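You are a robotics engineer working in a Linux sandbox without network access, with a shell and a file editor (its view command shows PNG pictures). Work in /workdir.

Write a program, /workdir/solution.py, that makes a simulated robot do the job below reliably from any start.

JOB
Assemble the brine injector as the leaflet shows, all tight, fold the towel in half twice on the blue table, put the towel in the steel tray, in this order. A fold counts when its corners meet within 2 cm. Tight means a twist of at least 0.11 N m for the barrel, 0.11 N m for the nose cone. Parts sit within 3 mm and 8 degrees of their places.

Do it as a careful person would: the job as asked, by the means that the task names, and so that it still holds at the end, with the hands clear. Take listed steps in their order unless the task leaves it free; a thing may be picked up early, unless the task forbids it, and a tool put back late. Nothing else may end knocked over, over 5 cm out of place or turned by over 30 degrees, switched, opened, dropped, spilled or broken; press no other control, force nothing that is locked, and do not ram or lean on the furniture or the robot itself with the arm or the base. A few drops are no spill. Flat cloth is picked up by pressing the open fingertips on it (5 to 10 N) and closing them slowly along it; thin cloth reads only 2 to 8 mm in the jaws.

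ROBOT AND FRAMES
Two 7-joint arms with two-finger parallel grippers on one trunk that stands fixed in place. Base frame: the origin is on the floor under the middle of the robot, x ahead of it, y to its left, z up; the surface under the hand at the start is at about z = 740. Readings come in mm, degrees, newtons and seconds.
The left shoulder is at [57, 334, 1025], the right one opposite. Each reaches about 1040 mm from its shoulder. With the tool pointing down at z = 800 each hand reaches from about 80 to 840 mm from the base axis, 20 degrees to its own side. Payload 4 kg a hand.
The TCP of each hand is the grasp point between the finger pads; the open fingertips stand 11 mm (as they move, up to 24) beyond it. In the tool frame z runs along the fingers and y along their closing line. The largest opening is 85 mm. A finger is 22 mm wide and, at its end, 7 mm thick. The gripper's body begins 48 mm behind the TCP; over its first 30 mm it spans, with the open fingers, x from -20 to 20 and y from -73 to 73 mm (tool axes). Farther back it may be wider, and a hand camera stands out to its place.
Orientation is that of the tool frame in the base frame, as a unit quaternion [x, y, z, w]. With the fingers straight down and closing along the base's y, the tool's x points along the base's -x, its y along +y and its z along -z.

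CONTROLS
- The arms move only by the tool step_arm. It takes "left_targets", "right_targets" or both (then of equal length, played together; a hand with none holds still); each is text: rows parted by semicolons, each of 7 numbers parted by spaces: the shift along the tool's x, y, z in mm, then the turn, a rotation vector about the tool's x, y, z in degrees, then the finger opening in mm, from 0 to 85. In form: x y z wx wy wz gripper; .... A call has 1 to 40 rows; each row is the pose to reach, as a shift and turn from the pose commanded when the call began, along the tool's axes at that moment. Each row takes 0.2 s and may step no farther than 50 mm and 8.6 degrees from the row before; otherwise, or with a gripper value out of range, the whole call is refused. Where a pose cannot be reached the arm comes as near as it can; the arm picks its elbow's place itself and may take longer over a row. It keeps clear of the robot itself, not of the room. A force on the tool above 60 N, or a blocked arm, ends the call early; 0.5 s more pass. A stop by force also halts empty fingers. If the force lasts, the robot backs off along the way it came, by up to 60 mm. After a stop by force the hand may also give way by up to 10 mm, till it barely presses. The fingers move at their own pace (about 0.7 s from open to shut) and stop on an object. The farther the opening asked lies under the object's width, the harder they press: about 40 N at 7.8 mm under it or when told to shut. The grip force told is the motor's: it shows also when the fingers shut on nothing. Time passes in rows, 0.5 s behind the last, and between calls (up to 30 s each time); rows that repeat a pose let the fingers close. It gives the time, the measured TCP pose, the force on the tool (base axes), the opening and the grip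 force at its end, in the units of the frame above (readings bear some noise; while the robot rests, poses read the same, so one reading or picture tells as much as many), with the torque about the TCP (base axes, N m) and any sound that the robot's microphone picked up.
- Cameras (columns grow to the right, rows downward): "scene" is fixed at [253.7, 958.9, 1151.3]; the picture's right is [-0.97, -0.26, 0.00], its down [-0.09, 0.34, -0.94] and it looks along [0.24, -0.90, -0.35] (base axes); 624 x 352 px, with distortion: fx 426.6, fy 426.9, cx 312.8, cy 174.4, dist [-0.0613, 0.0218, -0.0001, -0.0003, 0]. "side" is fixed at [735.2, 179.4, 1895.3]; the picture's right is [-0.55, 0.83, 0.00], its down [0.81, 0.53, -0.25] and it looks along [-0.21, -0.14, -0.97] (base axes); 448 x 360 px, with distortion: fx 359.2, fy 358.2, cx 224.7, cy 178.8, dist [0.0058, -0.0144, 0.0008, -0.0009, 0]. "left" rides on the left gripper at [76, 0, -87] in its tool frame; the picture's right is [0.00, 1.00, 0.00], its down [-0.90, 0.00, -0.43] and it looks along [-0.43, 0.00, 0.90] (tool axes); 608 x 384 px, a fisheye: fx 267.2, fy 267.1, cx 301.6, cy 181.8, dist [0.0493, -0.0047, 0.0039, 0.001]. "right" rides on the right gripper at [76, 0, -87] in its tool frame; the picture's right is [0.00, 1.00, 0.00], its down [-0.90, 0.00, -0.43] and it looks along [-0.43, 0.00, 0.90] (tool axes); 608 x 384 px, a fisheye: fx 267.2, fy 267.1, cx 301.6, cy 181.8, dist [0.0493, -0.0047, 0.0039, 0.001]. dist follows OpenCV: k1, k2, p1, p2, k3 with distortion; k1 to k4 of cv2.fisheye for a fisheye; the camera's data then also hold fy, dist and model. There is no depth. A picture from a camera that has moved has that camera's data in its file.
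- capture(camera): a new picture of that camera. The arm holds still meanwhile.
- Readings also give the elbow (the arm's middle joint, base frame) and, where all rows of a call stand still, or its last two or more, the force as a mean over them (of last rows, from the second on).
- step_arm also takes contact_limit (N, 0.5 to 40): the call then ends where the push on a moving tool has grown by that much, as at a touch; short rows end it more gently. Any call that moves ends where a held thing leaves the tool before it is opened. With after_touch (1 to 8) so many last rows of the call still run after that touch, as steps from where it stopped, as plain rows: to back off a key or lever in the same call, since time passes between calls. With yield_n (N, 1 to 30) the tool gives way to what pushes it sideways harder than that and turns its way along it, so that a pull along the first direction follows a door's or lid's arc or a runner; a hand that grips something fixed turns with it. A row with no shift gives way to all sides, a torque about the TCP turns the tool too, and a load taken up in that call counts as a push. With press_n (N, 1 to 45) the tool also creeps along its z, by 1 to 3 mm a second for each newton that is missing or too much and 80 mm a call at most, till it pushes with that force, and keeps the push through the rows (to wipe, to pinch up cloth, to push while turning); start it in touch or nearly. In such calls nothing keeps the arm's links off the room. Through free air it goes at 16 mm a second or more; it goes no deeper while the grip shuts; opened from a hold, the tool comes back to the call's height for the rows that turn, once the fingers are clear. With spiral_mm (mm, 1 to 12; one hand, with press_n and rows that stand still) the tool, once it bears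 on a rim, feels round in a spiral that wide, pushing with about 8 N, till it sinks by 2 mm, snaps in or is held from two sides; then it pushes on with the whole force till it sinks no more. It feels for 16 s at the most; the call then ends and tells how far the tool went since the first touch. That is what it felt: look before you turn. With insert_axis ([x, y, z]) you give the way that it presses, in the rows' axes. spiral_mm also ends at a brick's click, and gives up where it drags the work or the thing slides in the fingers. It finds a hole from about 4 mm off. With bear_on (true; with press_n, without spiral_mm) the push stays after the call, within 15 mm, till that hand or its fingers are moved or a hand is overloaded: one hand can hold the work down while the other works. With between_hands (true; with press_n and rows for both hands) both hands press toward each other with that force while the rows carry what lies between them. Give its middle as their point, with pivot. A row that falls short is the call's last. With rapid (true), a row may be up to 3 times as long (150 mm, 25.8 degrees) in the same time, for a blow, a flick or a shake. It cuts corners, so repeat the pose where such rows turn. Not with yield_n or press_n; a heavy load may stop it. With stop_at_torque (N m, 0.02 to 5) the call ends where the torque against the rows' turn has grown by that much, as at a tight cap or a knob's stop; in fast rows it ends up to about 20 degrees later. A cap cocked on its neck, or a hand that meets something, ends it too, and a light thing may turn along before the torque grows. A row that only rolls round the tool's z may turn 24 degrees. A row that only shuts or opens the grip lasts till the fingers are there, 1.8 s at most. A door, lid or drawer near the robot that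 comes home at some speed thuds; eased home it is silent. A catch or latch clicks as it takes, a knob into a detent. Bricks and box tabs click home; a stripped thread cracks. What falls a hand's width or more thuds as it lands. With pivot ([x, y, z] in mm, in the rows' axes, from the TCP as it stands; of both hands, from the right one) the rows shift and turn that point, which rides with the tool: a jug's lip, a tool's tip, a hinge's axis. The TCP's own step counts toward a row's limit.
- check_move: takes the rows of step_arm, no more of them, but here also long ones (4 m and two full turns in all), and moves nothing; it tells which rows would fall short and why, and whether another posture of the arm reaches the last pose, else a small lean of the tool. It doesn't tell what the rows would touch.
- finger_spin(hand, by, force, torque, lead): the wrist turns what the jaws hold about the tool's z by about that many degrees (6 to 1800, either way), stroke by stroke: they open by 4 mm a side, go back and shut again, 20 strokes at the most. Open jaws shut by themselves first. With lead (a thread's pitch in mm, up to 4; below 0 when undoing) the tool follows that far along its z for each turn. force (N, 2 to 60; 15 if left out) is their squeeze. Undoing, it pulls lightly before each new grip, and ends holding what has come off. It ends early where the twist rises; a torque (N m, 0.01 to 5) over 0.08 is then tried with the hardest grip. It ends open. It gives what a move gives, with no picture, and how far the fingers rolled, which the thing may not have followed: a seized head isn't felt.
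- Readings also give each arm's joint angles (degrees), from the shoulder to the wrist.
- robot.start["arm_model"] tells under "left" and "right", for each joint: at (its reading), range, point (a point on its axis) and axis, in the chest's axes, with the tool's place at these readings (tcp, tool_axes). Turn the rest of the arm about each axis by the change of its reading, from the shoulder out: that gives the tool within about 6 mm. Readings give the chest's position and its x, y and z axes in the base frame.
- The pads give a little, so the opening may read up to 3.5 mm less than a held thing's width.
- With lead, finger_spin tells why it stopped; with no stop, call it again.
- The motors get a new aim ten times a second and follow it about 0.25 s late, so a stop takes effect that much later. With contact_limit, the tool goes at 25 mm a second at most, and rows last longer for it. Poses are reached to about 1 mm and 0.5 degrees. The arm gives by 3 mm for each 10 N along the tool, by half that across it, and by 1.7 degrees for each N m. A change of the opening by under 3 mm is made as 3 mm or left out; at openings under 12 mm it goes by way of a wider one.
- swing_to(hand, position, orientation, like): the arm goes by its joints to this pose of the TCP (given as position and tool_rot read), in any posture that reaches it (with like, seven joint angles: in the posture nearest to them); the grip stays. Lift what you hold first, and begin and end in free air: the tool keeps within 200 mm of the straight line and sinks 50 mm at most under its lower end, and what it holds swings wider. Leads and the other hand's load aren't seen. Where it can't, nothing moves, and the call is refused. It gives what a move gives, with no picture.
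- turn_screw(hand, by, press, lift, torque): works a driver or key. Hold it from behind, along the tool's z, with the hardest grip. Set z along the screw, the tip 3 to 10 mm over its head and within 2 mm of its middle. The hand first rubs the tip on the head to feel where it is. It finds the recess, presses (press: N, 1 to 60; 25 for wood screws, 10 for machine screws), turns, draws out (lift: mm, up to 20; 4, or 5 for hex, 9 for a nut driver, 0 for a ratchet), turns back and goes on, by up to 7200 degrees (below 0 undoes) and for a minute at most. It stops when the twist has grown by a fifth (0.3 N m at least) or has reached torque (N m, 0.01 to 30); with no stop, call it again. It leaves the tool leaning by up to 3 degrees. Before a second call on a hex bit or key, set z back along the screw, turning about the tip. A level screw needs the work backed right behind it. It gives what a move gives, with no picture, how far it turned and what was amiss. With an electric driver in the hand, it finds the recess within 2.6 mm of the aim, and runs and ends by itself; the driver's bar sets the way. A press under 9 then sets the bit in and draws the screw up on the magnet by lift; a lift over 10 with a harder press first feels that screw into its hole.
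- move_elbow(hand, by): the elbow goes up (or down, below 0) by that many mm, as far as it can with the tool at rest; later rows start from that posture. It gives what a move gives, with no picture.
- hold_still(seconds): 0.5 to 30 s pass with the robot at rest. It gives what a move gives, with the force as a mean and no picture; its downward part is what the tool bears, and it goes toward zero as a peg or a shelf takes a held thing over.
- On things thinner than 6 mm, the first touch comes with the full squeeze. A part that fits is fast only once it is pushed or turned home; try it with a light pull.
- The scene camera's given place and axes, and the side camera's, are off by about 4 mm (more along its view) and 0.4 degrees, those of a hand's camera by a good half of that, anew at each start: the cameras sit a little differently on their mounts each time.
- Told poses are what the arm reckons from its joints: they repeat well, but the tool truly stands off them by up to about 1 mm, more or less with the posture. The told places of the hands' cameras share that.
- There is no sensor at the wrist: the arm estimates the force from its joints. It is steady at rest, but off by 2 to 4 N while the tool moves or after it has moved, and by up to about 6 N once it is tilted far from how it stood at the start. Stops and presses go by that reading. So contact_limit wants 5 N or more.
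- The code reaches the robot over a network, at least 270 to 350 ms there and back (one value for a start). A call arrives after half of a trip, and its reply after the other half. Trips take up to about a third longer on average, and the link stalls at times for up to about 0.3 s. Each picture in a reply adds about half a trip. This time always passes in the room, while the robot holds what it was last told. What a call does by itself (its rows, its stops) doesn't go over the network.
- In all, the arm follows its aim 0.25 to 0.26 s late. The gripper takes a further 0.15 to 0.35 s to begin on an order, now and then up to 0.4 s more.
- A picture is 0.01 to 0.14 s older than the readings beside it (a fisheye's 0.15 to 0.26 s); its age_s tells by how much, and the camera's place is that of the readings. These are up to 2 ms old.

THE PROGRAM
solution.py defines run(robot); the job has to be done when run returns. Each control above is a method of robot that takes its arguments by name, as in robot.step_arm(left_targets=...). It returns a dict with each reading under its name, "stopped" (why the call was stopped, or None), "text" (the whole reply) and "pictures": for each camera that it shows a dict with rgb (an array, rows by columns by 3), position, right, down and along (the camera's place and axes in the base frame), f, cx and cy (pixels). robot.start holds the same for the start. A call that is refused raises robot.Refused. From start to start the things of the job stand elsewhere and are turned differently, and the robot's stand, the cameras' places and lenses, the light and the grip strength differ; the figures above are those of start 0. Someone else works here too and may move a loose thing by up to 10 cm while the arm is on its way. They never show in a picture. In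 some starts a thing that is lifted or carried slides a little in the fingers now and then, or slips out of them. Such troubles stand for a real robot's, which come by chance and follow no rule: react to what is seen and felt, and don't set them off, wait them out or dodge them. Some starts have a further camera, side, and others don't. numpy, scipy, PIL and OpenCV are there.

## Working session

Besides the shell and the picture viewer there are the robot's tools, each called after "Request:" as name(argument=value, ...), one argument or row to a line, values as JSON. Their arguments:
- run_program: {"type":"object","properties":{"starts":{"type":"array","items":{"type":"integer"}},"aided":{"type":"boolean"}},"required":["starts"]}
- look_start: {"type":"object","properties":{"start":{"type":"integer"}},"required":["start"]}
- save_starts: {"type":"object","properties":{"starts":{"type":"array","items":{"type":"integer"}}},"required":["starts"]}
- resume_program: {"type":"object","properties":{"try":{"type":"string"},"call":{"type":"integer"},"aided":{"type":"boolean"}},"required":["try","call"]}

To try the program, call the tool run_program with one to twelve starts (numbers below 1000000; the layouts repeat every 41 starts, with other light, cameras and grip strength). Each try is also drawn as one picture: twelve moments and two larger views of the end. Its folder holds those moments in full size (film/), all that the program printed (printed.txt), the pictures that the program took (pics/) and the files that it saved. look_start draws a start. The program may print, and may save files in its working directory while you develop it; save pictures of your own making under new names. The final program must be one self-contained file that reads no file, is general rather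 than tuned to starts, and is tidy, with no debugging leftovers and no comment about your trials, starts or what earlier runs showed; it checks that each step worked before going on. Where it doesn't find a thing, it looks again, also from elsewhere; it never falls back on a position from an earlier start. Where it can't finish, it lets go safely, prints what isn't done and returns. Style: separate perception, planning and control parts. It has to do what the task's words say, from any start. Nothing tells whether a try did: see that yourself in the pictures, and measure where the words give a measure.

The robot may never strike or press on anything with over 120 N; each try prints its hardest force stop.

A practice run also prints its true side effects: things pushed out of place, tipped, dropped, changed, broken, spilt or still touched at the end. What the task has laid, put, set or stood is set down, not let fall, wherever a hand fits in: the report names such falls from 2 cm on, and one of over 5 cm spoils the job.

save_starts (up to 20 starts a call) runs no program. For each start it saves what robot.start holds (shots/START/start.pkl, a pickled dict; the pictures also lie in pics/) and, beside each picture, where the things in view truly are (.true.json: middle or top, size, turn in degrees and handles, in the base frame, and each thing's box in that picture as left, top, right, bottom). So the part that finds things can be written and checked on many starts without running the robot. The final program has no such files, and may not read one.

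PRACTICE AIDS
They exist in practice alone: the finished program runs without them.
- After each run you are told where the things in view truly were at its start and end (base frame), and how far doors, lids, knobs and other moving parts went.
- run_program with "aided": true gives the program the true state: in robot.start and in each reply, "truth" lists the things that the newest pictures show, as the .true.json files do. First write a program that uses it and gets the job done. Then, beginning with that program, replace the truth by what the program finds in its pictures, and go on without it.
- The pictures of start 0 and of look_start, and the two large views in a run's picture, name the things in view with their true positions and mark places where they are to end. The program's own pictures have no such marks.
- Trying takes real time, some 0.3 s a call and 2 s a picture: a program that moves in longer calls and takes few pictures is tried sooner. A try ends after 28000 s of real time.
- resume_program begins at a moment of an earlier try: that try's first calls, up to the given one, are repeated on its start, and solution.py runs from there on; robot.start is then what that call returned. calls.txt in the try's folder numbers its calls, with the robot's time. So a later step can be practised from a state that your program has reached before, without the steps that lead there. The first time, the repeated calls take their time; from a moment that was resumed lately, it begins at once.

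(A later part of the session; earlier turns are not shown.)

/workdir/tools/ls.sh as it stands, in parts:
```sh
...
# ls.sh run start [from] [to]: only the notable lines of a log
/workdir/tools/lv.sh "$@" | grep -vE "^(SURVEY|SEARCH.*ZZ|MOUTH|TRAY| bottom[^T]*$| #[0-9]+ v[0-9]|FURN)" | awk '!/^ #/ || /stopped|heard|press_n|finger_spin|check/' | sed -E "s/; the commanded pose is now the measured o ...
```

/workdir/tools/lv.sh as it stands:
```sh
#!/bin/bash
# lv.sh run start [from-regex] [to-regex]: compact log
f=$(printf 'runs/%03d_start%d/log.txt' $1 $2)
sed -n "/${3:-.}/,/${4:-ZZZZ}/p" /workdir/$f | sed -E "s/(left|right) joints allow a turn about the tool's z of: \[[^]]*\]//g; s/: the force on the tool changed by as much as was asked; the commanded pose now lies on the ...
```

```bash
cd /workdir; F='^(HELD|PRINT|MOUTH|INSERT|CAUGHT|FELT|SEATED|STEP|=====|SEEN|SEARCH|HUNT|SPIN|PRESS|TAKEN|BOARD)|blocked|left the tool'; tools/lv.sh 11 14 "===== barrel" | grep -E "$F" | sed -E 's/ known .*cpu [0-9.]+//; s/cpu [0-9.]+ //' | cut -c1-200; echo; tools/lv.sh 11 20 "INSERT False" | grep -E "$F" | sed -E 's/ known .*cpu [0-9.]+//; s/cpu [0-9.]+ //' | cut -c1-200 | head -24; grep -E "^=====" runs/011_start{14,20,9,1}/log.txt | sed 's/.*start//; s/.log.txt:=====//; s/ seat//' | tr '\n' ';'
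```

```text
===== barrel seat t=612
STEP left barrel seat (0, 24) hold [-8.2 0. 78.3] costs [0.8 0.1 1.2] open 46.0 46.0 pick z [-0. -0.9 -0.4] place z [ 0.4 0. -0.9]
SEEN barrel [415.7 466.7 757.7] [0. 1. 0.] scores 0.45 0.52 truth [415.0, 465.0, 757.0] t90 y180 z[737.0, 776.0]
STEP left barrel seat (0, 12) hold [-8. 0. 84.] costs [0.8 0.8 0.2] open 46.0 46.0 pick z [-0. -1. -0.3] place z [-0.2 -0. -1. ]
SEEN barrel [415.4 466.7 756.9] [0. 1. 0.] scores 0.46 0.56 truth [415.0, 465.0, 757.0] t90 y180 z[737.0, 776.0]
TAKEN width 32.4
HELD barrel [580.3 170.3 924.7] [-0. 0. 1.] sup 0.63 change [-1.3 -0.1 2. ] [-0.4 1.6 0.2] off [-0.1 0.6 -6. ] truth [579.0, 171.0, 923.0] t178 y-9 z[883.0, 964.0]
MOUTH [581.2 170.5 878.8]
INSERT True [581.5 170.6 77.6]
SPIN (770.0, False) {'stopped': None, 't': 750.8, 'hardest press of base, trunk or arm so far': '59 N', 'stops so far': 1, 'fingers rolled': 770.0, 'strokes': 5}
SPIN (130.0, False) {'stopped': None, 't': 775.7, 'hardest press of base, trunk or arm so far': '59 N', 'stops so far': 1, 'fingers rolled': 130.0, 'strokes': 3}
PRINT At the barrel: the thread of the barrel does not take
STEP left barrel seat (0, 90) hold [-11.6 0. 47. ] costs [2.3 1.7 2. ] open 46.0 46.0 pick z [-0.2 -1. 0. ] place z [1. 0.3 0. ]
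TAKEN width 32.8
HELD barrel [585.4 170.8 930.9] [-0. -0. 1.] sup 0.22 change [-3.8 -0.6 3.9] [ 0. -0.5 0.8] off [ -4.6 -2. -11.7] truth [584.0, 174.0, 929.0] t0 y100 z[888.0, 969.0]
PRINT At the barrel: the barrel is not to be seen in the fingers
STEP left barrel seat (0, 24) hold [-8.2 0. 78.3] costs [0.8 0.4 1.2] open 46.0 46.0 pick z [-0. -0.9 -0.4] place z [ 0.4 0. -0.9]
SEEN barrel [425. 170.5 756.5] [0. 1. 0.] scores 0.44 0.32 truth [424.0, 170.0, 756.0] t90 y-180 z[737.0, 776.0]
STEP left barrel seat (0, 24) hold [-8.2 0. 78.3] costs [0.8 0.4 1.2] open 46.0 46.0 pick z [-0. -0.9 -0.4] place z [ 0.4 0. -0.9]
SEEN barrel [425. 170.6 756.5] [0. 1. 0.] scores 0.44 0.31 truth [424.0, 170.0, 756.0] t90 y-180 z[737.0, 776.0]
TAKEN width 32.4
HELD barrel [584.8 171.9 924.5] [-0. -0. 1.] sup 0.61 change [-2.3 1.5 3.4] [-0.3 -0.2 0.2] off [-3.8 -2.1 -6. ] truth [583.0, 172.0, 924.0] t1 y80 z[884.0, 965.0]
HELD barrel [581.1 170.2 927.5] [ 0. -0. 1.] sup 0.59 change [-0.1 -0.2 0.2] [-0. -0. 0.1] off [ 0.3 -0.2 -9.2] truth [580.0, 170.0, 927.0] t0 y80 z[887.0, 967.0]
MOUTH [581.3 170.2 878.4]
INSERT True [581.6 169.9 79.1]
SPIN (712.0, True) {'stopped': 'the twist at the wrist rose to the torque asked for', 't': 957.0, 'hardest press of base, trunk or arm so far': '59 N', 'stops so far': 1, 'fingers rolled': 712.0, 'str
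SPIN (2.0, True) {'stopped': 'the twist at the wrist rose to the torque asked for', 't': 969.8, 'hardest press of base, trunk or arm so far': '59 N', 'stops so far': 1, 'fingers rolled': 2.0, 'strokes
SEATED barrel [581.5 171.4 76.7] rise -0.6 sup 0.74 truth [580.0, 171.0, 856.0] t0 y82 z[816.0, 896.0]
===== nose cone seat t=972
STEP left nose cone seat (0, 0) hold [ 0. 0. 26.9] costs [0.4 0.2 1.6] open 54.0 54.0 pick z [ 0. 0. -1.] place z [ 0. -0. -1.]
SEEN nose cone [344.7 91.3 755.7] [-0. 0. 1.] scores 0.80 0.70 truth [344.0, 90.0, 756.0] t0 y150 z[740.0, 772.0]
TAKEN width 40.8
HELD nose cone [583.2 171.2 922.4] [ 0. -0. 1.] sup 0.82 change [ 2.1 -0.6 -0.6] [ 0.1 -0.2 -0. ] off [-1.7 0.1 -9.7] truth [582.0, 171.0, 922.0] t0 y-108 z[905.0, 938.0]
MOUTH [581.4 171.3 896.7]
PRINT time up

INSERT False [632.9 120.9 140.4]
HELD return spring [630.5 121.6 895.2] [-0. -0. 1.] sup 0.54 change [ 0.3 -0.3 -1. ] [ 0. 0. -0.] off [ 0. 0.5 -10.8] truth [630.0, 121.0, 892.0] t7 y-63 z[877.0, 907.0]
MOUTH [630.5 122.2 870.5]
CAUGHT
FELT None
INSERT False [633.1 120.7 139.3]
HELD return spring [630.6 125.8 899.5] [ 0. -0.5 0.9] sup 0.45 change [-2.9 -0.3 -5.9] [ 0. -29.9 -0. ] off [ 0.6 -10.5 -16.7] truth [631.0, 121.0, 891.0] t7 y-63 z[876.0, 906.0]
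MOUTH None
PRINT At the return spring: the return spring has slid too far in the fingers
STEP left return spring seat (0, 0) hold [ 0. 0. 42.1] costs [0.5 0. 2.6] open 26.5 26.5 pick z [ 0. 0. -1.] place z [ 0. -0. -1.]
SEEN return spring [521. 433.9 752.5] [ 0. -0. 1.] scores 0.43 0.53 truth [522.0, 432.0, 746.0] t90 y14 z[737.0, 756.0]
PRINT At the return spring: the hand got no hold of the return spring
STEP left return spring seat (0, 0) hold [ 0. 0. 42.1] costs [0.5 0. 2.6] open 26.5 26.5 pick z [-0. 0. -1.] place z [ 0. -0. -1.]
SEEN return spring [520.5 435.2 746.3] [0.1 1. 0. ] scores 0.26 0.32 truth [522.0, 432.0, 746.0] t90 y14 z[737.0, 756.0]
HUNT return spring [521. 433.9 752.5] truth [522.0, 432.0, 746.0] t90 y14 z[737.0, 756.0]
SEARCH return spring [519. 440.3 754. ] 0.33 truth [522.0, 432.0, 746.0] t90 y14 z[737.0, 756.0]
SEARCH return spring [574.3 70.3 746. ] 0.21 truth [522.0, 432.0, 746.0] t90 y14 z[737.0, 756.0]
SEARCH return spring [520.8 435.7 754. ] 0.33 truth [522.0, 432.0, 746.0] t90 y14 z[737.0, 756.0]
SEARCH return spring [945.5 114. 746.3] 0.48 truth [522.0, 432.0, 746.0] t90 y14 z[737.0, 756.0]
STEP None
STEP None
SEEN return spring [945.7 115. 746.3] [ 0.1 1. -0. ] scores 0.45 0.45 truth [522.0, 432.0, 746.0] t90 y14 z[737.0, 756.0]
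PRINT At the return spring: no hand can get at the return spring
STEP None
14 wide nozzle aside t=70;14 plunger t=289;14 dose collar t=338;14 return spring t=390;14 winged cap t=497;14 piston t=568;14 barrel t=612;14 nose cone t=972;20 needle guard aside t=38;20 plunger t=273;20 dose collar t=324;20 return spring t=390;9 plunger t=39;9 dose collar t=125;9 return spring t=174;9 winged cap t=371;9 piston t=458;9 barrel t=527;9 nose cone t=848;9 needle t=984;1 plunger t=39;1 dose collar t=154;1 return spring t=196;1 winged cap t=249;1 piston t=312;1 barrel t=415;1 nose cone t=585;1 needle t=723;1 needle guard t=792;
```

```bash
cd /workdir && wc -l src/*.py exp/*.py && ls runs | tail -5 && cat tools/build.sh
```

```text
   101 src/a_geom.py
    85 src/b_kin.py
   100 src/c_shapes.py
   108 src/c_things.py
   157 src/d_view.py
   183 src/e_fit.py
   125 src/f_furniture.py
   248 src/g_parts.py
   181 src/g_towel.py
   286 src/h_plan.py
   309 src/h_plan2.py
   236 src/h_plan3.py
   212 src/i_control.py
   160 src/j_scout.py
   302 src/k_assembly.py
   119 src/l_towel.py
    19 src/m_job.py
    49 exp/base0.py
    60 exp/dbg.py
    24 exp/e1.py
    57 exp/e10.py
    45 exp/e2.py
    45 exp/e3.py
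    49 exp/e4.py
   164 exp/e5.py
   106 exp/e6.py
    46 exp/e7.py
    82 exp/e8.py
    30 exp/e9.py
     2 exp/which.py
  3690 total
011_start5
011_start7
011_start8
011_start9
012_start40
#!/bin/sh
cd /workdir
if [ -n "$1" ]; then cat src/*.py exp/dbg.py "$@" > solution.py; else cat src/*.py > solution.py; fi
python -m py_compile solution.py && wc -l solution.py
```

```bash
cd /workdir && cat src/k_assembly.py
```

```text
# ---------------------------------------------------------------------------
# Control: the injector
# ---------------------------------------------------------------------------

class Assembly:
    """Builds the injector part by part. The left hand works; the right one lends its camera."""

    HOVER = 9.0  # over its mouth, where a held part is looked at
    TORQUE, LEAD = 0.2, 1.5

    def __init__(self, rig, scout):
        self.rig, self.scout, self.things = rig, scout, rig.things
        self.hand, self.helper = rig.arms
        self.loose = list(PARTS)

    def run(self):
        for part in PARTS:
            if level_under(self.things[part.name].middle, self.things) > TABLE_Z + 11:
                self.persist(part, "aside")
        for part in PARTS:
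            self.persist(part, "seat")
            self.loose.remove(part)

    def persist(self, part, aim):
        """Move things till this part has been put on its seat, or aside."""
        for _ in range(14):
            try:
                step = self.approach(part, aim == "seat")
                self.carry_out(step)
                if (step.part, step.kind) == (part, aim):
                    return
            except Trouble as trouble:
                if any(arm.load for arm in self.rig.arms):
                    raise
                print(f"At the {part.name}: {trouble}")
        raise Failure(f"the {part.name} could not be fitted")

    def reach(self, arm, stop, opening, ahead):
        """Go to a (pose, joints); the helper gives way where it has to, its camera still turned to the stand."""
        poses, costs = self.rig.aside(self.rig.other(arm), stop[0].p)
        if arm is self.hand:
            places = lattice((-60, -120), (-300, -380, -460), (210, 280), (-75, -90, -105, -120))
            poses = [Pose(self.things["stand"].pose.p + place[:3], down(place[3], -65)) for place in places] + poses
            costs = np.append(np.abs(places - places[1]).sum(1) / 150, costs + 5)
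        self.rig.lead(arm, [stop], opening, (poses, costs), ahead, stay=True)

    def next_step(self, part, final):
        for missing in self.loose:
            if missing.name not in self.things:
                self.scout.hunt(missing, self.hand.pose.p)
        for arm in self.rig.arms:
            step = plan_step(self.rig.planner, arm, part, self.loose, final and arm is self.hand)
            if step:
                return step
        first = self.scout.close_look(self.hand, part, self.hand.pose)
        self.scout.confirm(part, [first, self.scout.close_look(self.hand, part, self.hand.pose)])
        raise Trouble(f"no hand can get at the {part.name}")

    def approach(self, part, final):
        """Plan the next step, and bring the hand in front of what it is to move, as just seen."""
        near_views = {}
        for _ in range(6):
            step = self.next_step(part, final)
            threaded = threaded_by(step.part, step.pick.part, self.things["stand"]) > 5
            if step.part not in near_views and not threaded:
                near_views[step.part] = self.scout.close_look(step.arm, step.part, step.pick.back)
            self.reach(step.arm, step.pick.stops[1], step.pick.opening, step.pick.stops)
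            if threaded:
                return step
            if not self.scout.confirm(step.part, [near_views[step.part], self.rig.look(step.arm)]):
                del near_views[step.part]
                continue
            planned, step.pick.part = step.pick.part, matched(step.part, step.pick.part, self.things[step.part.name].pose)
            middles = [pose @ step.part.shape.middle for pose in (planned, step.pick.part)]
            if norm(middles[1] - middles[0]) < 3.5 and planned.gap(step.pick.part)[1] < 7:
                return step
        raise Trouble(f"the {part.name} does not stay in its place")

    def carry_out(self, step):
        if step.kind == "push":
            return self.push_along(step)
        self.take(step)
        try:
            return self.fit(step.part, step.place) if step.kind == "seat" else self.set_down(step, step.place)
        except Trouble:
            if step.arm.load:
                rest = self.access_now(step.arm, step.pick.hold, rest_station(self.rig.planner, step.arm, step.part))
                self.set_down(step, rest or step.pick)
            raise

    def push_along(self, step):
        rig, arm, shift = self.rig, step.arm, step.place.part.p - step.pick.part.p
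        if rig.creep(arm, step.pick.tool) and norm(arm.pose.p - step.pick.tool.p) > 3:
            rig.line(arm, step.pick.back, step=10)
            raise Trouble(f"the fingers did not get behind the {step.part.name}")
        rig.feel(arm, arm.pose.shifted(shift + 4 * unit(shift)), 2.5, 12)
        self.things[step.part.name] = step.part.at(step.place.part)
        clear = arm.pose.shifted(-3 * unit(shift))
        rig.line(arm, clear, clear.shifted(step.place.lift * Z), step=10)

    def take(self, step):
        rig, arm, pick = self.rig, step.arm, step.pick
        if norm(arm.pose.p - pick.back.p) > 2:
            rig.line(arm, pick.back, rest=0)
        if not rig.creep(arm, pick.tool) or norm(arm.pose.p - pick.tool.p) < 3:
            rig.set_opening(arm, 0)
            if -4 < arm.width - pick.hold.width < 3:
                del self.things[step.part.name]
                arm.load = step.part.at(pick.hold.tool.inverse())
                rig.line(arm, arm.pose.shifted(pick.lift * Z), step=8, rest=0)
                return
        self.release(arm, pick)
        raise Trouble(f"the hand got no hold of the {step.part.name}")

    def release(self, arm, access):
        arm.load = None
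        self.rig.set_opening(arm, access.opening, 4)
        self.rig.line(arm, arm.pose @ Pose(-access.hold.backoff * Z), step=10)

    def set_down(self, step, place):
        self.reach(step.arm, place.stops[2], 0, place.stops)
        self.rig.creep(step.arm, place.tool.shifted(-5 * Z), 12)
        self.things[step.part.name] = step.part.at(place.part)
        self.release(step.arm, place)

    @staticmethod
    def access_now(arm, hold, station):
        """The access to a station with the hold that the hand truly has, or None."""
        accesses, _ = plan_transfer([dataclasses.replace(hold, tool=arm.load.pose.inverse())], [station])
        return accesses and accesses[0]

    def watch_places(self, part, place, variety):
        """Poses from which the helper sees a part enter, as square to the working hand's view as can be."""
        held = place.part.shifted((part.depth + self.HOVER) * Z)
        tool = held @ place.hold.tool
        places = lattice((235, 275, 320), range(-165, -14, 15), (-85, -72, -60, -45))
        poses = [viewpoint(held.p, distance, down(*angles), 15) for distance, *angles in places]
        points = held.p + np.concatenate([5 * Lathe.CIRCLE[::12] + level * Z for level in (-18, -9, 0, 5)])
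        screens = [Body(hand_shape(place.hold.width), tool), self.things["stand"], self.things["leaflet"]]
        own = unit((tool @ CAMERA.p - held.p) * [1, 1, 0])
        costs = [8 * unseen(points, pose, screens) + 5 * (unit((pose.p - held.p) * [1, 1, 0]) @ own) ** 2 for pose in poses]
        return poses, costs + places @ vec(1 / 50, 0, 1 / 30) + variety * self.rig.chance.random(len(poses))

    def stand_views(self, part, pose):
        return StandViews([self.rig.look(arm) for arm in self.rig.arms], self.things, part, pose)

    def fit(self, part, place):
        """Put the held part on its seat and make it fast."""
        rig, hand, clicks = self.rig, self.hand, self.rig.clicks
        for attempt in range(4):
            rig.lead(hand, place.stops[2:], 0, self.watch_places(part, place, attempt), place.stops)
            seat = seat_pose(part, self.things["stand"])
            with contextlib.suppress(Slip):
                mouth = self.line_up(part, place)
                if mouth is None:
                    place = self.access_now(hand, place.hold, seat_station(rig.planner, hand, part))
                    if place is None:
                        raise Trouble(f"the {part.name} has slid too far in the fingers")
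                    continue
                seat = mouth.shifted((part.seat - part.entry) * Z)
                if not self.insert(part, mouth):
                    continue
                if part.joint == "push":
                    self.press(clicks)
            break
        else:
            raise Trouble(f"the {part.name} does not go on")
        slipped = hand.load is None
        self.release(hand, place)
        if part.joint == "loose" or (slipped and rig.clicks == clicks):
            self.check(part, seat)
        if part.joint == "screw":
            self.screw(part, seat)
        if part.joint == "push" and rig.clicks == clicks:
            self.press_down(part, seat, clicks)
        if part.joint != "loose":
            body, support = self.stand_views(part, seat).seated(seat)
            self.things[part.name] = part.at(body.pose if support > 0.3 else seat)

    def bring(self, pose, step, limit=6.0):
        """Move the held part to a pose; tells whether something was touched on the way."""
        return self.rig.feel(self.hand, pose @ self.hand.load.pose.inverse(), step, limit)

    def held_pose(self):
        return self.hand.pose @ self.hand.load.pose

    def line_up(self, part, place):
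        """Bring the held part close over what takes it. Returns the pose in which it enters, or None if it has slid."""
        hand, mouth = self.hand, place.part.shifted(part.depth * Z)
        for _ in range(3):
            if self.bring(mouth.shifted(self.HOVER * Z), 5, 8):
                self.rig.line(hand, hand.pose.shifted(self.HOVER * Z))
            seen = self.stand_views(part, self.held_pose())
            held, support = seen.held(self.held_pose(), hand.pose)
            if support < 0.27:
                raise Trouble(f"the {part.name} is not to be seen in the fingers")
            hand.load, mouth = part.at(hand.pose.inverse() @ held.pose), Pose(seen.mouth(), mouth.R)
            if max(place.hold.tool.gap(hand.load.pose.inverse())) > 5:
                return None
            if norm((mouth.p - held.pose.p)[:2]) < 2.5 and mouth.gap(held.pose)[1] < 2.5:
                break
        return mouth

    def insert(self, part, mouth):
        """Lower the held part through its mouth on to its seat; tells whether it got there. If not, it is lifted out."""
        home = mouth.p[2] - part.depth + (9 if part.slide else 4.5)
        legs = [(5.5, 1.5), (2.5, 1.5), (-5, 1), (17 - part.depth, 4), (-part.depth - 10 * (not part.slide), 1.2)]
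        while legs and mouth:
            goal, step = mouth.shifted(legs[0][0] * Z), legs[0][1]
            if goal.p[2] > self.held_pose().p[2] - 1 or not self.bring(goal, step, 5.5 + step / 2):
                del legs[0]
            elif self.held_pose().p[2] < home:
                break
            else:
                rim, mouth = mouth, self.feel_for_way(part, mouth)
        if self.held_pose().p[2] < home:
            return True
        self.rig.line(self.hand, self.hand.pose.shifted(((mouth or rim).p[2] + self.HOVER - self.held_pose().p[2]) * Z), step=5)
        return False

    def feel_for_way(self, part, mouth):
        """Get the held part past where it has caught. Returns the mouth as it was felt, or None."""
        rig, hand, caught = self.rig, self.hand, self.held_pose().p[2]
        if not part.probes:
            rig.play({hand: [(hand.aim, 0)] * 2}, press_n=8, spiral_mm=3.5, insert_axis=(-hand.pose.R[2]).tolist())
            return Pose(vec(*self.held_pose().p[:2], mouth.p[2]), mouth.R) if self.held_pose().p[2] < caught - 2 else None
        for probe in part.probes:
            tried = mouth.shifted(self.things["stand"].pose.R @ vec(*probe, 0))
            tool = tried.shifted((caught - mouth.p[2]) * Z) @ hand.load.pose.inverse()
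            rig.line(hand, hand.aim.shifted(2.5 * Z), tool.shifted(2.5 * Z), step=3, rest=0)
            rig.feel(hand, tool.shifted(-7 * Z), 1.2)
            if self.held_pose().p[2] < caught - 3.5:
                return tried
        return None

    def press(self, clicks):
        """Press down ever harder till a click is heard, or the hand sinks without one."""
        start = self.hand.pose.p[2]
        for stroke in (10, 4, 4, 4, 3):
            if self.rig.clicks > clicks or self.hand.pose.p[2] < start - 6:
                return
            self.rig.line(self.hand, self.hand.aim.shifted(-stroke * Z), step=1.2, rest=0, contact_limit=30)

    def press_down(self, part, seat, clicks):
        """Press a part home with the fingertips on it."""
        self.things[part.name] = part.at(seat)
        access = plan_press(self.rig.planner, self.hand, part, seat)
        if access:
            self.reach(self.hand, access.stops[2], access.hold.width, access.stops)
            self.rig.creep(self.hand, access.tool.shifted(-8 * Z), 18)
            self.press(clicks)
            self.rig.line(self.hand, access.over, step=8)
            self.rig.line(self.hand, access.over)
        if self.rig.clicks == clicks:
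            self.check(part, seat)
            print(f"The {part.name} is on its seat, but it did not click")

    def screw(self, part, seat):
        """Take a part that sits on its thread from above, and turn it till it is tight."""
        rig, hand = self.rig, self.hand
        self.things[part.name] = part.at(seat.shifted(2 * Z))
        access, turned = plan_spin(rig.planner, hand, part, self.things[part.name].pose), 0.0
        if access is None:
            raise Failure(f"the hand can't get over the {part.name}")
        rolls = [(access.tool @ Pose(np.zeros(3), turn(Z, roll)), access.joints[0]) for roll in range(0, 360, 45)]
        rig.lead(hand, access.stops[1:2], access.opening, self.watch_places(part, access, 0), rolls, stay=True)
        rig.creep(hand, access.tool)
        for _ in range(7):
            rolled, stopped = self.spin(max(900 - turned, 90), self.TORQUE)
            turned += rolled
            if stopped and turned < 300:
                self.spin(-turned - 120, 0.5)
                turned = 0.0
            elif rolled < 20 if stopped else turned > 860:
                break
        rig.line(hand, hand.pose.shifted(access.hold.backoff * Z).turned(from_rotvec(access.lean)), step=10)
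        if not stopped or not turned:
            if part.either_way_up:
                part.ends_known, self.things[part.name] = True, part.at(upended(part, seat))
            raise Trouble(f"the thread of the {part.name} does not take")

    def spin(self, angle, torque):
        """Turn what lies between the fingers. Returns by how much, and whether the twist rose to this torque."""
        stopped = self.rig.call("finger_spin", hand=self.hand.name, by=angle, force=20, torque=torque, lead=math.copysign(self.LEAD, angle))
        self.hand.opening, self.hand.aim = min(self.hand.width, 85), self.hand.pose
        return float(re.search(r"fingers rolled: -?([\d.]+)", self.rig.reply["text"])[1]), "twist" in str(stopped)

    def check(self, part, seat):
        """See that a part lies on its seat; in doubt, look again from nearer by."""
        self.things[part.name] = part.at(seat)
        for closer in (False, True):
            views = [self.scout.close_look(self.hand, part, self.hand.pose) if closer else self.rig.look(self.hand)]
            body, support = StandViews(views + [self.rig.look(self.helper)], self.things, part, seat).seated(seat)
            if support > 0.33 and body.pose.p[2] < seat.p[2] + (3 if part.joint == "loose" else 5):
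                self.things[part.name] = part.at(body.pose)
                return
        self.things[part.name] = part.at(body.pose)
        if support <= 0.33:
            del self.things[part.name]
        raise Trouble(f"the {part.name} is not on its seat")
```

```bash
cd /workdir && cat src/c_things.py src/g_parts.py
```

```text
# ---------------------------------------------------------------------------
# The hand and the things of the job. Parts are given upright, as assembled, with z = 0 at their lower end.
# ---------------------------------------------------------------------------

TABLE_Z = 740.0
CAMERA = Pose(vec(76, 0, -87), turn(Y, -25.73) @ turn(Z, 90))


def fingertip(opening):
    """How far the fingertips stand beyond the TCP."""
    return math.sqrt(57.15 ** 2 - (opening / 2 - 5.4) ** 2) - 32.5


def hand_shape(opening):
    """The parts of a hand that can hide things from a camera."""
    half, tip = opening / 2, fingertip(opening)
    sides = [box for s in (-1, 1) for box in (
        Box((-11.5, s * half, tip - 38), (11.5, s * (half + 7.5), tip + 0.5)),
        Box((-9.5, s * half, tip - 38), (9.5, s * (half + 13), tip - 6)),
        Box((-19, s * half, tip - 62), (19, s * (half + 34), tip - 35)))]
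    return Shape(*sides, Box((-20, -45, -100), (20, 45, -47)), Lathe((45, -310), (40, -100)),
                 Box((62, -20, -118), (100, 20, -92)))


def on_table(x, y, yaw=0.0):
    return Pose(vec(x, y, TABLE_Z), turn(Z, yaw))


TABLE = Body(Shape(Box((-1500, -1500, -200), (1500, 1500, 0))), on_table(0, 0))
TABLE_TOP = Shape(Box((-350, -625, -1), (350, 625, 0)))
PLATE = Shape(Box((-70, -55, 0), (40, 55, 12)))
FORKS = Shape(*(Box((8.6 * i, 22 * j, 12), (16.1 * i, 42 * j, 82.5)) for i in (-1, 1) for j in (-1, 1)),
              *(Box((-8.6, 29 * j, 12), (8.6, 42 * j, 22)) for j in (-1, 1)), Lathe((3.2, 12), (3.2, 20), at=(-52, 0)))
STAND = Shape(*PLATE.pieces, *FORKS.pieces)
BOARD = Shape(Box((-155, -60, 0), (155, 60, 10)))
BOARD_PEGS = Shape(*(Lathe((2.8, 10), (2.8, top), at=at) for at, top in (((0, -33), 19), ((0, 33), 31), ((-60, 33), 23))),
                   *(Box((125 + 9 * s, -28, 10), (125 + 14 * s, 28, 18)) for s in (-1, 1)))
TRAY = Shape(Box((-127, -107, 0), (127, 107, 4)), *(Box((123 * s, -107, 0), (127 * s, 107, 25)) for s in (-1, 1)),
             *(Box((-127, 103 * s, 0), (127, 107 * s, 25)) for s in (-1, 1)))
LEAFLET_LEAN = turn(Y, -63)
LEAFLET = Shape(Box((0, -212, -4), (298, 212, 2)))


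@dataclasses.dataclass(frozen=True)
class Grip:
    """A stretch along a part's z that the pads may hold."""

    low: float
    high: float
    width: float
    wing: float = 0.0  # how far out along the part's y it lies; there the pads close along x only


@dataclasses.dataclass(eq=False)
class Part:
    name: str
    colour: str
    pieces: tuple
    grips: tuple
    seat: float  # height of its lower end over the table, once assembled
    entry: float  # the same, where it first meets what takes it
    bearer: str  # the thing that takes it
    joint: str = "loose"  # or "push", "screw"
    place: float = 0.0  # along the stand's x
    slide: float = 0.0  # the last of its way, where no hand fits in
    bore: float = 0.0  # radius of a blind hole in the lower end
    either_way_up: bool = False  # as far as can be seen
    ends_known: bool = False  # set once it has been felt which end of such a part is which
    probes: tuple = ()  # where to try it, along the stand's x and y, if it catches; others feel round in a spiral
    wings: bool = False  # it has a side, along its y, that has to line up with the forks
    holder: tuple = ()  # where the drying board has a holder for it
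    least_score: float = 0.42  # of a match that counts as seeing it

    def __post_init__(self):
        self.shape = Shape(*self.pieces)
        self.depth = self.entry - self.seat - self.slide

    def at(self, pose, play=(0,) * 6, frame=None):
        return Body(self.shape, pose, play, frame, self.colour)


PLUNGER = Part("plunger", "black", (Box((-8, -28, 0), (8, 28, 16)), Lathe((4, 16), (4, 119), colour="steel")),
               (Grip(70, 119, 8),), 12, 83, "stand", wings=True, holder=(125, 0), least_score=0.27,
               probes=tuple((0, side * shift) for shift in (0.9, 1.8, 2.7) for side in (-1, 1)))
COLLAR = Part("dose collar", "purple", (Lathe((10.5, 0), (10.5, 14)),),
              (Grip(0, 14, 21),), 28, 131, "plunger", slide=26, either_way_up=True)
SPRING = Part("return spring", "steel", (Lathe((6.3, 0), (6.3, 28)),),
              (Grip(0, 28, 13.5),), 42, 131, "plunger", slide=5, either_way_up=True, least_score=0.38,
              probes=tuple(reach * heading(angle)[:2] for reach in (1.6, 3) for angle in (90, 270, 30, 210, 150, 330)))
CAP = Part("winged cap", "red", (Lathe((18, 0), (18, 7)), Lathe((13.3, 7), (13.3, 15)),
                                 Box((-7.5, 18, 0), (7.5, 40, 15)), Box((-7.5, -18, 0), (7.5, -40, 15))),
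           (Grip(0, 7, 36), Grip(0, 15, 15, 31), Grip(0, 15, 15, -31)), 70, 131, "plunger", wings=True)
PISTON = Part("piston", "yellow", (Lathe((13, 0), (13, 16.5), (10, 19)),),
              (Grip(0, 16.5, 26),), 119, 131, "plunger", "push", bore=4)
BARREL = Part("barrel", "steel", (Lathe((16.5, 0), (16.5, 80)),),
              (Grip(0, 80, 33),), 77, 138, "piston", "screw", either_way_up=True, least_score=0.18)
CONE = Part("nose cone", "green", (Lathe((20.5, 0), (20.5, 15.5), (4.5, 23)), Lathe((3.6, 23), (3.6, 32))),
            (Grip(0, 15.5, 41),), 145, 157, "barrel", "screw")
NEEDLE = Part("needle", "brass", (Lathe((7, 0), (7, 17.5), (3, 20)), Lathe((1.9, 20), (1.9, 62), colour="steel")),
              (Grip(0, 17.5, 14),), 168, 177, "nose cone", "push", holder=(60, -33))
GUARD = Part("needle guard", "orange", (Lathe((7, 0), (7, 51.5), (6, 53)),),
             (Grip(0, 51.5, 14),), 183, 231, "needle", "push", bore=4)
NOZZLE = Part("wide nozzle", "black", (Lathe((7.5, 0), (7.5, 20)), Lathe((3.5, 20), (3.5, 40))),
              (Grip(0, 20, 15), Grip(23, 40, 7)), 12, 20, "stand", "push", place=-52)
PARTS = (PLUNGER, COLLAR, SPRING, CAP, PISTON, BARREL, CONE, NEEDLE, GUARD, NOZZLE)
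PART_NAMED = {part.name: part for part in PARTS}


# ---------------------------------------------------------------------------
# Perception: the parts
# ---------------------------------------------------------------------------

def known_edges(view, bodies):
    """How far the edges of these bodies' boxes account for each of the view's edges."""
    drawn = np.zeros(view.edges.shape, np.uint8)
    for body, piece in ((body, piece) for body in bodies for piece in body.shape.pieces if isinstance(piece, Box)):
        for i, j in ((i, i | bit) for i in range(8) for bit in (1, 2, 4) if not i & bit):
            points = body.pose @ np.linspace(piece.vertices[i], piece.vertices[j], 2 + int(body.shape.extent / 30))
            for a, b in itertools.pairwise(view.project(points)):
                if norm(b - a) < 200:
                    cv2.line(drawn[(round(bearing(b - a) / 30) + 3) % 6], np.int32(a + 0.5), np.int32(b + 0.5), 1, 5)
    return (drawn | np.roll(drawn, 1, 0) | np.roll(drawn, -1, 0)) * np.float32(0.85)


class Evidence:
    """What one view says for and against a part at each pixel, given the other things that are known."""

    def __init__(self, view, part, things):
        self.view, self.part = view, part
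        others = {name: body for name, body in things.items() if name not in ("table", "table top", "board", part.name)}
        self.hiding = [*view.hiding, *(body for name, body in others.items() if name != "towel")]
        taken = view.silhouette([body for name, body in others.items() if name in PART_NAMED], 1) | ~view.open_to_view
        stand = view.silhouette([things["stand"]], 1)
        cluttered = view.silhouette([others[name] for name in ("towel", "leaflet", "tray") if name in others], 2)
        self.edges = view.edges * np.float32(view.open_to_view)
        if part.colour in GREYS:
            cluttered |= ~view.silhouette([things["table top"]])
            self.edges = self.edges * (1 - known_edges(view, [things[name] for name in ("stand", "board", "table top")]))
            self.edges *= np.where(taken | cluttered, np.float32(0.25), np.float32(1))
        self.regions = {}
        for colour in {piece.colour or part.colour for piece in part.pieces}:
            region = 2 * (self.shine(stand) if colour == "steel" else view.likeness(colour)) - 1
            doubtful = cluttered if colour in GREYS else (cluttered | stand) & (region < 0)
            self.regions[colour] = np.where(taken | doubtful, np.float32(-0.1), region)

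    def shine(self, stand):
        """Steel is grey or full of glints; against the stand it is the cooler of the two."""
        warmth = self.view.tint[..., 0] - self.view.tint[..., 1]
        cooler = under(warmth, np.median(warmth[stand]) - 0.045, 0.03) if stand.any() else 0
        grey = self.view.likeness("steel") * np.where(stand, np.maximum(cooler, 0.4), 1)
        return np.float32(np.maximum(grey, over(cv2.GaussianBlur(self.edges.max(0), (0, 0), 2.5), 0.65, 0.12)))

    def scores(self, R, middles):
        """How well the part, turned as R, fits with its middle at each of these nearby points."""
        shape, view, centre = self.part.shape, self.view, middles.mean(0)
        pose = Pose(centre - R @ shape.middle, R)
        points, outwards, owners = outline(shape, pose, view.pose.p, spacing=shape.extent / 8)
        rim = view.project(points)
        normals = units(view.project(points + outwards) - rim)
        shifts = (view.project(middles) - view.project(centre))[:, None]
        height, width = view.light.shape

        def cells(pixels):
            moved = np.rint(pixels + shifts).astype(int)
            return np.clip(moved[..., 1], 0, height - 1), np.clip(moved[..., 0], 0, width - 1)

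        directions = np.rint(np.degrees(np.arctan2(normals[:, 1], normals[:, 0])) / 30).astype(int) % 6
        total = self.edges[(directions, *cells(rim))].sum(1)
        for i, piece in enumerate(shape.pieces):
            region, own = self.regions[piece.colour or self.part.colour], owners == i
            core = (rim[own] + view.project(pose @ piece.vertices.mean(0))) / 2
            total += (region[cells(rim[own] - 1.6 * normals[own])] + region[cells(core)]).sum(1) / 2
            total -= np.maximum(region[cells(rim[own] + 2.2 * normals[own])], 0).sum(1)
        return total / (2 * max(len(rim), 1))


def ends_agree(part, body, view, hiding):
    """Above zero where a part with a blind hole shows a dark end and a full end where it should."""
    agreement = 0.0
    for end, side in ((0, -1), (body.shape.height, 1)):
        spots = body.pose @ (end * Z + 0.45 * part.bore * Lathe.CIRCLE[::6])
        facing = side * body.axis @ unit(view.pose.p - spots[0])
        if part.bore and facing > 0.2 and not hidden(spots, view.pose.p, hiding).any():
            own = view.light[view.silhouette([body])]
            brightness = sample(view.light, view.project(spots[None])).mean() / np.percentile(own, 60) if len(own) else 0.7
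            agreement += side * np.clip((brightness - 0.68) / 0.2, -1, 1) * min(facing / 0.6, 1) ** 2
    return agreement


def upended(part, pose):
    return pose @ Pose(part.shape.height * Z, turn(Y, 180))


def match(evidence, body, reaches):
    """Fit a part's body to the views within its play; returns how well they then bear it out."""
    support = fit([Sighting(e.view, body, hiding=e.hiding, spacing=max(1.0, body.shape.extent / 22)) for e in evidence], reaches)
    return 0.4 * support + np.mean([0.6 * e.scores(body.pose.R, body.middle[None])[0]
                                    + 0.12 * ends_agree(e.part, body, e.view, e.hiding) for e in evidence])


def lies_of(part):
    """The ways in which a part may be turned where it rests, each with how unusual that is."""
    length = part.shape.extent
    lies = []
    for tilt in (0, 25, 50, 75, 90, 105, 130, 155, 180)[:5 if part.either_way_up else 9]:
        if (part.wings and tilt not in (0, 90, 180)) or (length > 20 and part is not CONE and tilt in (25, 50, 130, 155)):
            continue
        step = 360 if tilt in (0, 180) and not part.wings else 12 if length > 20 and tilt in (0, 75, 90, 105, 180) else 30
        span = 180 if (part.wings and tilt != 90) or (part.either_way_up and tilt == 90) else 360
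        lies += [(turn(Z, yaw) @ turn(Y, tilt), 0.03 * (tilt % 90 > 0) + 0.02 * (tilt > 110)) for yaw in range(0, span, step)]
    return lies


def level_under(point, things):
    """The height of what a thing at this point rests on."""
    tops = [things[name].pose.p[2] + things[name].shape.pieces[0].high[2] for name in ("board", "stand", "tray") if name in things
            and things[name].shape.pieces[0].distance(things[name].pose.inverse() @ vec(*point[:2], TABLE_Z + 2)) < 0]
    return max(tops, default=TABLE_Z)


def resting(part, middle, R, level):
    """The pose of a part turned as R, its middle over a point, its lowest point on a level."""
    lowest = ((part.shape.vertices - part.shape.middle) @ R[2]).min()
    return Pose(vec(*middle[:2], level - lowest) - R @ part.shape.middle, R)


def recognise(part, views, spot, things, reach):
    """The part as it best fits the pictures within reach of a spot, and its score."""
    views = [view for view in views if sample(np.float32(view.open_to_view), view.project(spot[None, None]))[0, 0] > 0.5]
    views = sorted(views, key=lambda view: norm(view.pose.p - spot))[:3]
    if not views:
        return None, 0.0
    evidence = [Evidence(view, part, things) for view in views]
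    props = [body for name, body in things.items() if name not in ("table top", "towel", "pegs", part.name)]
    offsets = lattice(*[spaced(-reach, reach, max(2, reach / 11))] * 2, (0, 11))
    guesses = []
    for R, oddness in lies_of(part):
        middles = resting(part, spot, R, TABLE_Z) @ part.shape.middle + offsets
        scores = np.mean([e.scores(R, middles) for e in evidence], axis=0) - oddness
        guesses.append((scores.max(), Pose(middles[scores.argmax()] - R @ part.shape.middle, R)))
    guesses.sort(key=lambda guess: -guess[0])

    def footing(body):
        """How far a body is from what bears it, and whether it leans with nothing under its upper half."""
        points = body.pose @ part.shape.samples(6)
        heights = np.min([thing.distance(points) for thing in props], axis=0)
        feet = (points[heights < max(heights.min(), 0) + 3] - body.middle) @ unit(body.axis * [1, 1, 0])
        return heights.min(), abs(wrap(angle_between(body.axis, Z), 90)) > 14 and not feet.min() - 1 < 0 < feet.max() + 1

    def judged(pose, play):
        body = part.at(pose, play)
        score = match(evidence, body, (5, 3, 2, 1.5))
        gap, falling = footing(body)
        toppled = part.shape.height < 35 and not part.either_way_up and body.axis[2] < 0.5
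        return score - 0.03 * max(abs(gap) - 2, 0) - 0.04 * toppled - 0.15 * falling, body

    starts, results = [], []
    for rough, pose in guesses:
        if len(starts) < 4 and rough > guesses[0][0] - 0.15 and all(angle_between(pose.R[:, 2], s.R[:, 2]) > 40 for s in starts):
            starts.append(pose)
    if part.name in things and norm((things[part.name].middle - spot)[:2]) < reach:
        starts.append(things[part.name].pose)
    for pose in starts:
        score, body = judged(pose, (5, 5, 4, 12, 12, 12))
        results.append((score - 0.025, body))
        tilt = angle_between(body.axis, Z)
        if abs(wrap(tilt, 90)) < 15:
            upright = round(tilt / 90) != 1
            R = align(body.axis, Z * np.sign(body.axis[2]) if upright else body.axis * [1, 1, 0]) @ body.pose.R
            results.append(judged(resting(part, body.middle, R, level_under(body.middle, things)), (5, 5, 0.3, 0, 0, 12)))
    score, body = max(results, key=lambda result: result[0])
    sight, gap = unit(unit(body.middle - views[0].pose.p) - Z), footing(body)[0]
    return part.at(body.pose.shifted(sight * gap * (0 < gap < 5))), score


def likely_spots(part, views, things, count=6):
    """Places on the table where the pictures show a patch of the part's colour."""
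    def shown(view):
        return np.maximum(Evidence(view, part, things).regions[part.colour], 0) * ~view.silhouette([things["leaflet"]], 12)

    top = TopView(views, shown, TABLE_Z + 14, step=3.0)
    inside = np.abs(things["table top"].pose.inverse() @ top.points) < TABLE_TOP.vertices.max(0) + (-9, -9, 99)
    patches, girth = np.nan_to_num(top.values) * inside.all(-1), np.ptp(part.pieces[0].vertices, axis=0).min()
    strength = ndimage.gaussian_filter(patches, girth / 8) - 0.8 * ndimage.gaussian_filter(patches, part.shape.extent / 2)
    spots = []
    while len(spots) < count and strength.max() > 0.07:
        peak = top.points[np.unravel_index(strength.argmax(), strength.shape)]
        near = np.linalg.norm(top.points - peak, axis=-1) < 1.4 * part.shape.extent + 8
        spots.append(np.average(top.points[near], axis=0, weights=np.maximum(strength[near], 1e-4) ** 2))
        strength[near] = 0
    return spots


def search(part, views, things, doubt):
    """The best match for the part anywhere on the table, and its score less the doubt of its place."""
    spots = [things["board"].pose @ vec(*side * vec(*part.holder), 20) for side in (1, -1) if part.holder]
    spots += likely_spots(part, views, things)
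    if part.colour == "steel":
        spots += [things["stand"].pose @ vec(x, y, 20) for x in (-45, 5) for y in (-30, 30)]
    best = None, 0.0
    for spot in spots:
        body, score = recognise(part, views, spot, things, 14 + 0.4 * part.shape.extent)
        remoteness = max(min(norm(view.pose.p - spot) for view in views) - 380, 0) / 800
        if body:
            best = max(best, (body, score - remoteness - doubt(body)), key=lambda found: found[1])
        if best[1] > 0.62:
            break
    return best


class StandViews:
    """Pictures of the stand from the working hand and the helping hand, their cameras set right by what is known there."""

    def __init__(self, views, things, part, pose):
        self.part, stand, bearer = part, things["stand"], things[part.bearer]
        self.target = stand if bearer is stand else bearer.at(bearer.pose, (0.6, 0.6, 0.8, 0.15, 0.15, 0))
        cover = Body(Shape(*(Box(piece.vertices.min(0) - 1.5, piece.vertices.max(0) + 1.5) for piece in part.pieces)), pose)
        self.cameras = list(zip(views[::-1], (loose_mount(1.5, 0.2), loose_mount(0.7, 0.1))))
        self.others = [body for name, body in things.items() if name not in ("table", "table top", "board", part.name)]
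        self.known = [Sighting(view, body, mount, [*view.hiding, cover, *(b for b in self.others if b is not own)], spacing, weight)
                      for view, mount in self.cameras
                      for body, own, spacing, weight in ((self.target, bearer, 1.0, 1.0), (stand, stand, 3.0, 0.15))]
        fit(self.known, (7, 5, 3, 2))

    def mouth(self):
        """Where the part's lower end first meets what takes it."""
        part = self.part
        return self.target.pose @ (vec(part.place, 0, part.entry) if part.bearer == "stand" else self.target.shape.height * Z)

    def sightings(self, body, steady=False):
        return [Sighting(view, body, Body(None, mount.pose, frame=mount.frame) if steady else mount, [*view.hiding, *self.others], 0.8)
                for view, mount in self.cameras]

    def best_fit(self, guesses, reaches):
        """Of these (body, doubt) the one that fits best, moved on to its outline, and its support less its doubt."""
        return max(((body, fit(self.sightings(body, True), reaches) - doubt) for body, doubt in guesses), key=lambda found: found[1])

    def held(self, pose, tool):
        """The held part near the pose that it should have, and its support. It may have slid or swung between the pads."""
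        part, pads = self.part, tool @ Pose(12 * Z)
        body, support = self.best_fit([(part.at(pose, (2, 0.5, 2, 0.3, 0.45, 0.45), pads), 0)], (3.5, 2.5, 2, 1.5))
        if support < 0.62:
            slides = [pads @ Pose(vec(x, 0, z), turn(Y, swing)) @ pads.inverse() for x, z, swing in itertools.chain(
                lattice((-5, 0, 5), (-5, 0, 5, 10), [0]), lattice([0], (0, 6), (-30, -20, -10, 10, 20, 30)))]
            slid = self.best_fit([(part.at(slide @ pose, (3, 0.5, 3, 0.3, 2, 0.6), pads), 0.1) for slide in slides], (6, 4, 2.5, 1.5))
            body, support = max((body, support), slid, key=lambda found: found[1])
        fit(self.known + self.sightings(body), (2, 1.5))
        wrong_way = sum(ends_agree(part, body, view, view.hiding) for view, _ in self.cameras) < -0.6
        return part.at(upended(part, body.pose)) if wrong_way else body, support

    def seated(self, pose):
        """The part on the stand at or above this pose, and its support."""
        guesses = [(self.part.at(pose.shifted(rise * Z), (0.7, 0.7, 3, 0.2, 0.2, 1)), rise / 150) for rise in (0, 5, 10)]
        return self.best_fit(guesses, (4, 2.5, 2, 1.5))
```

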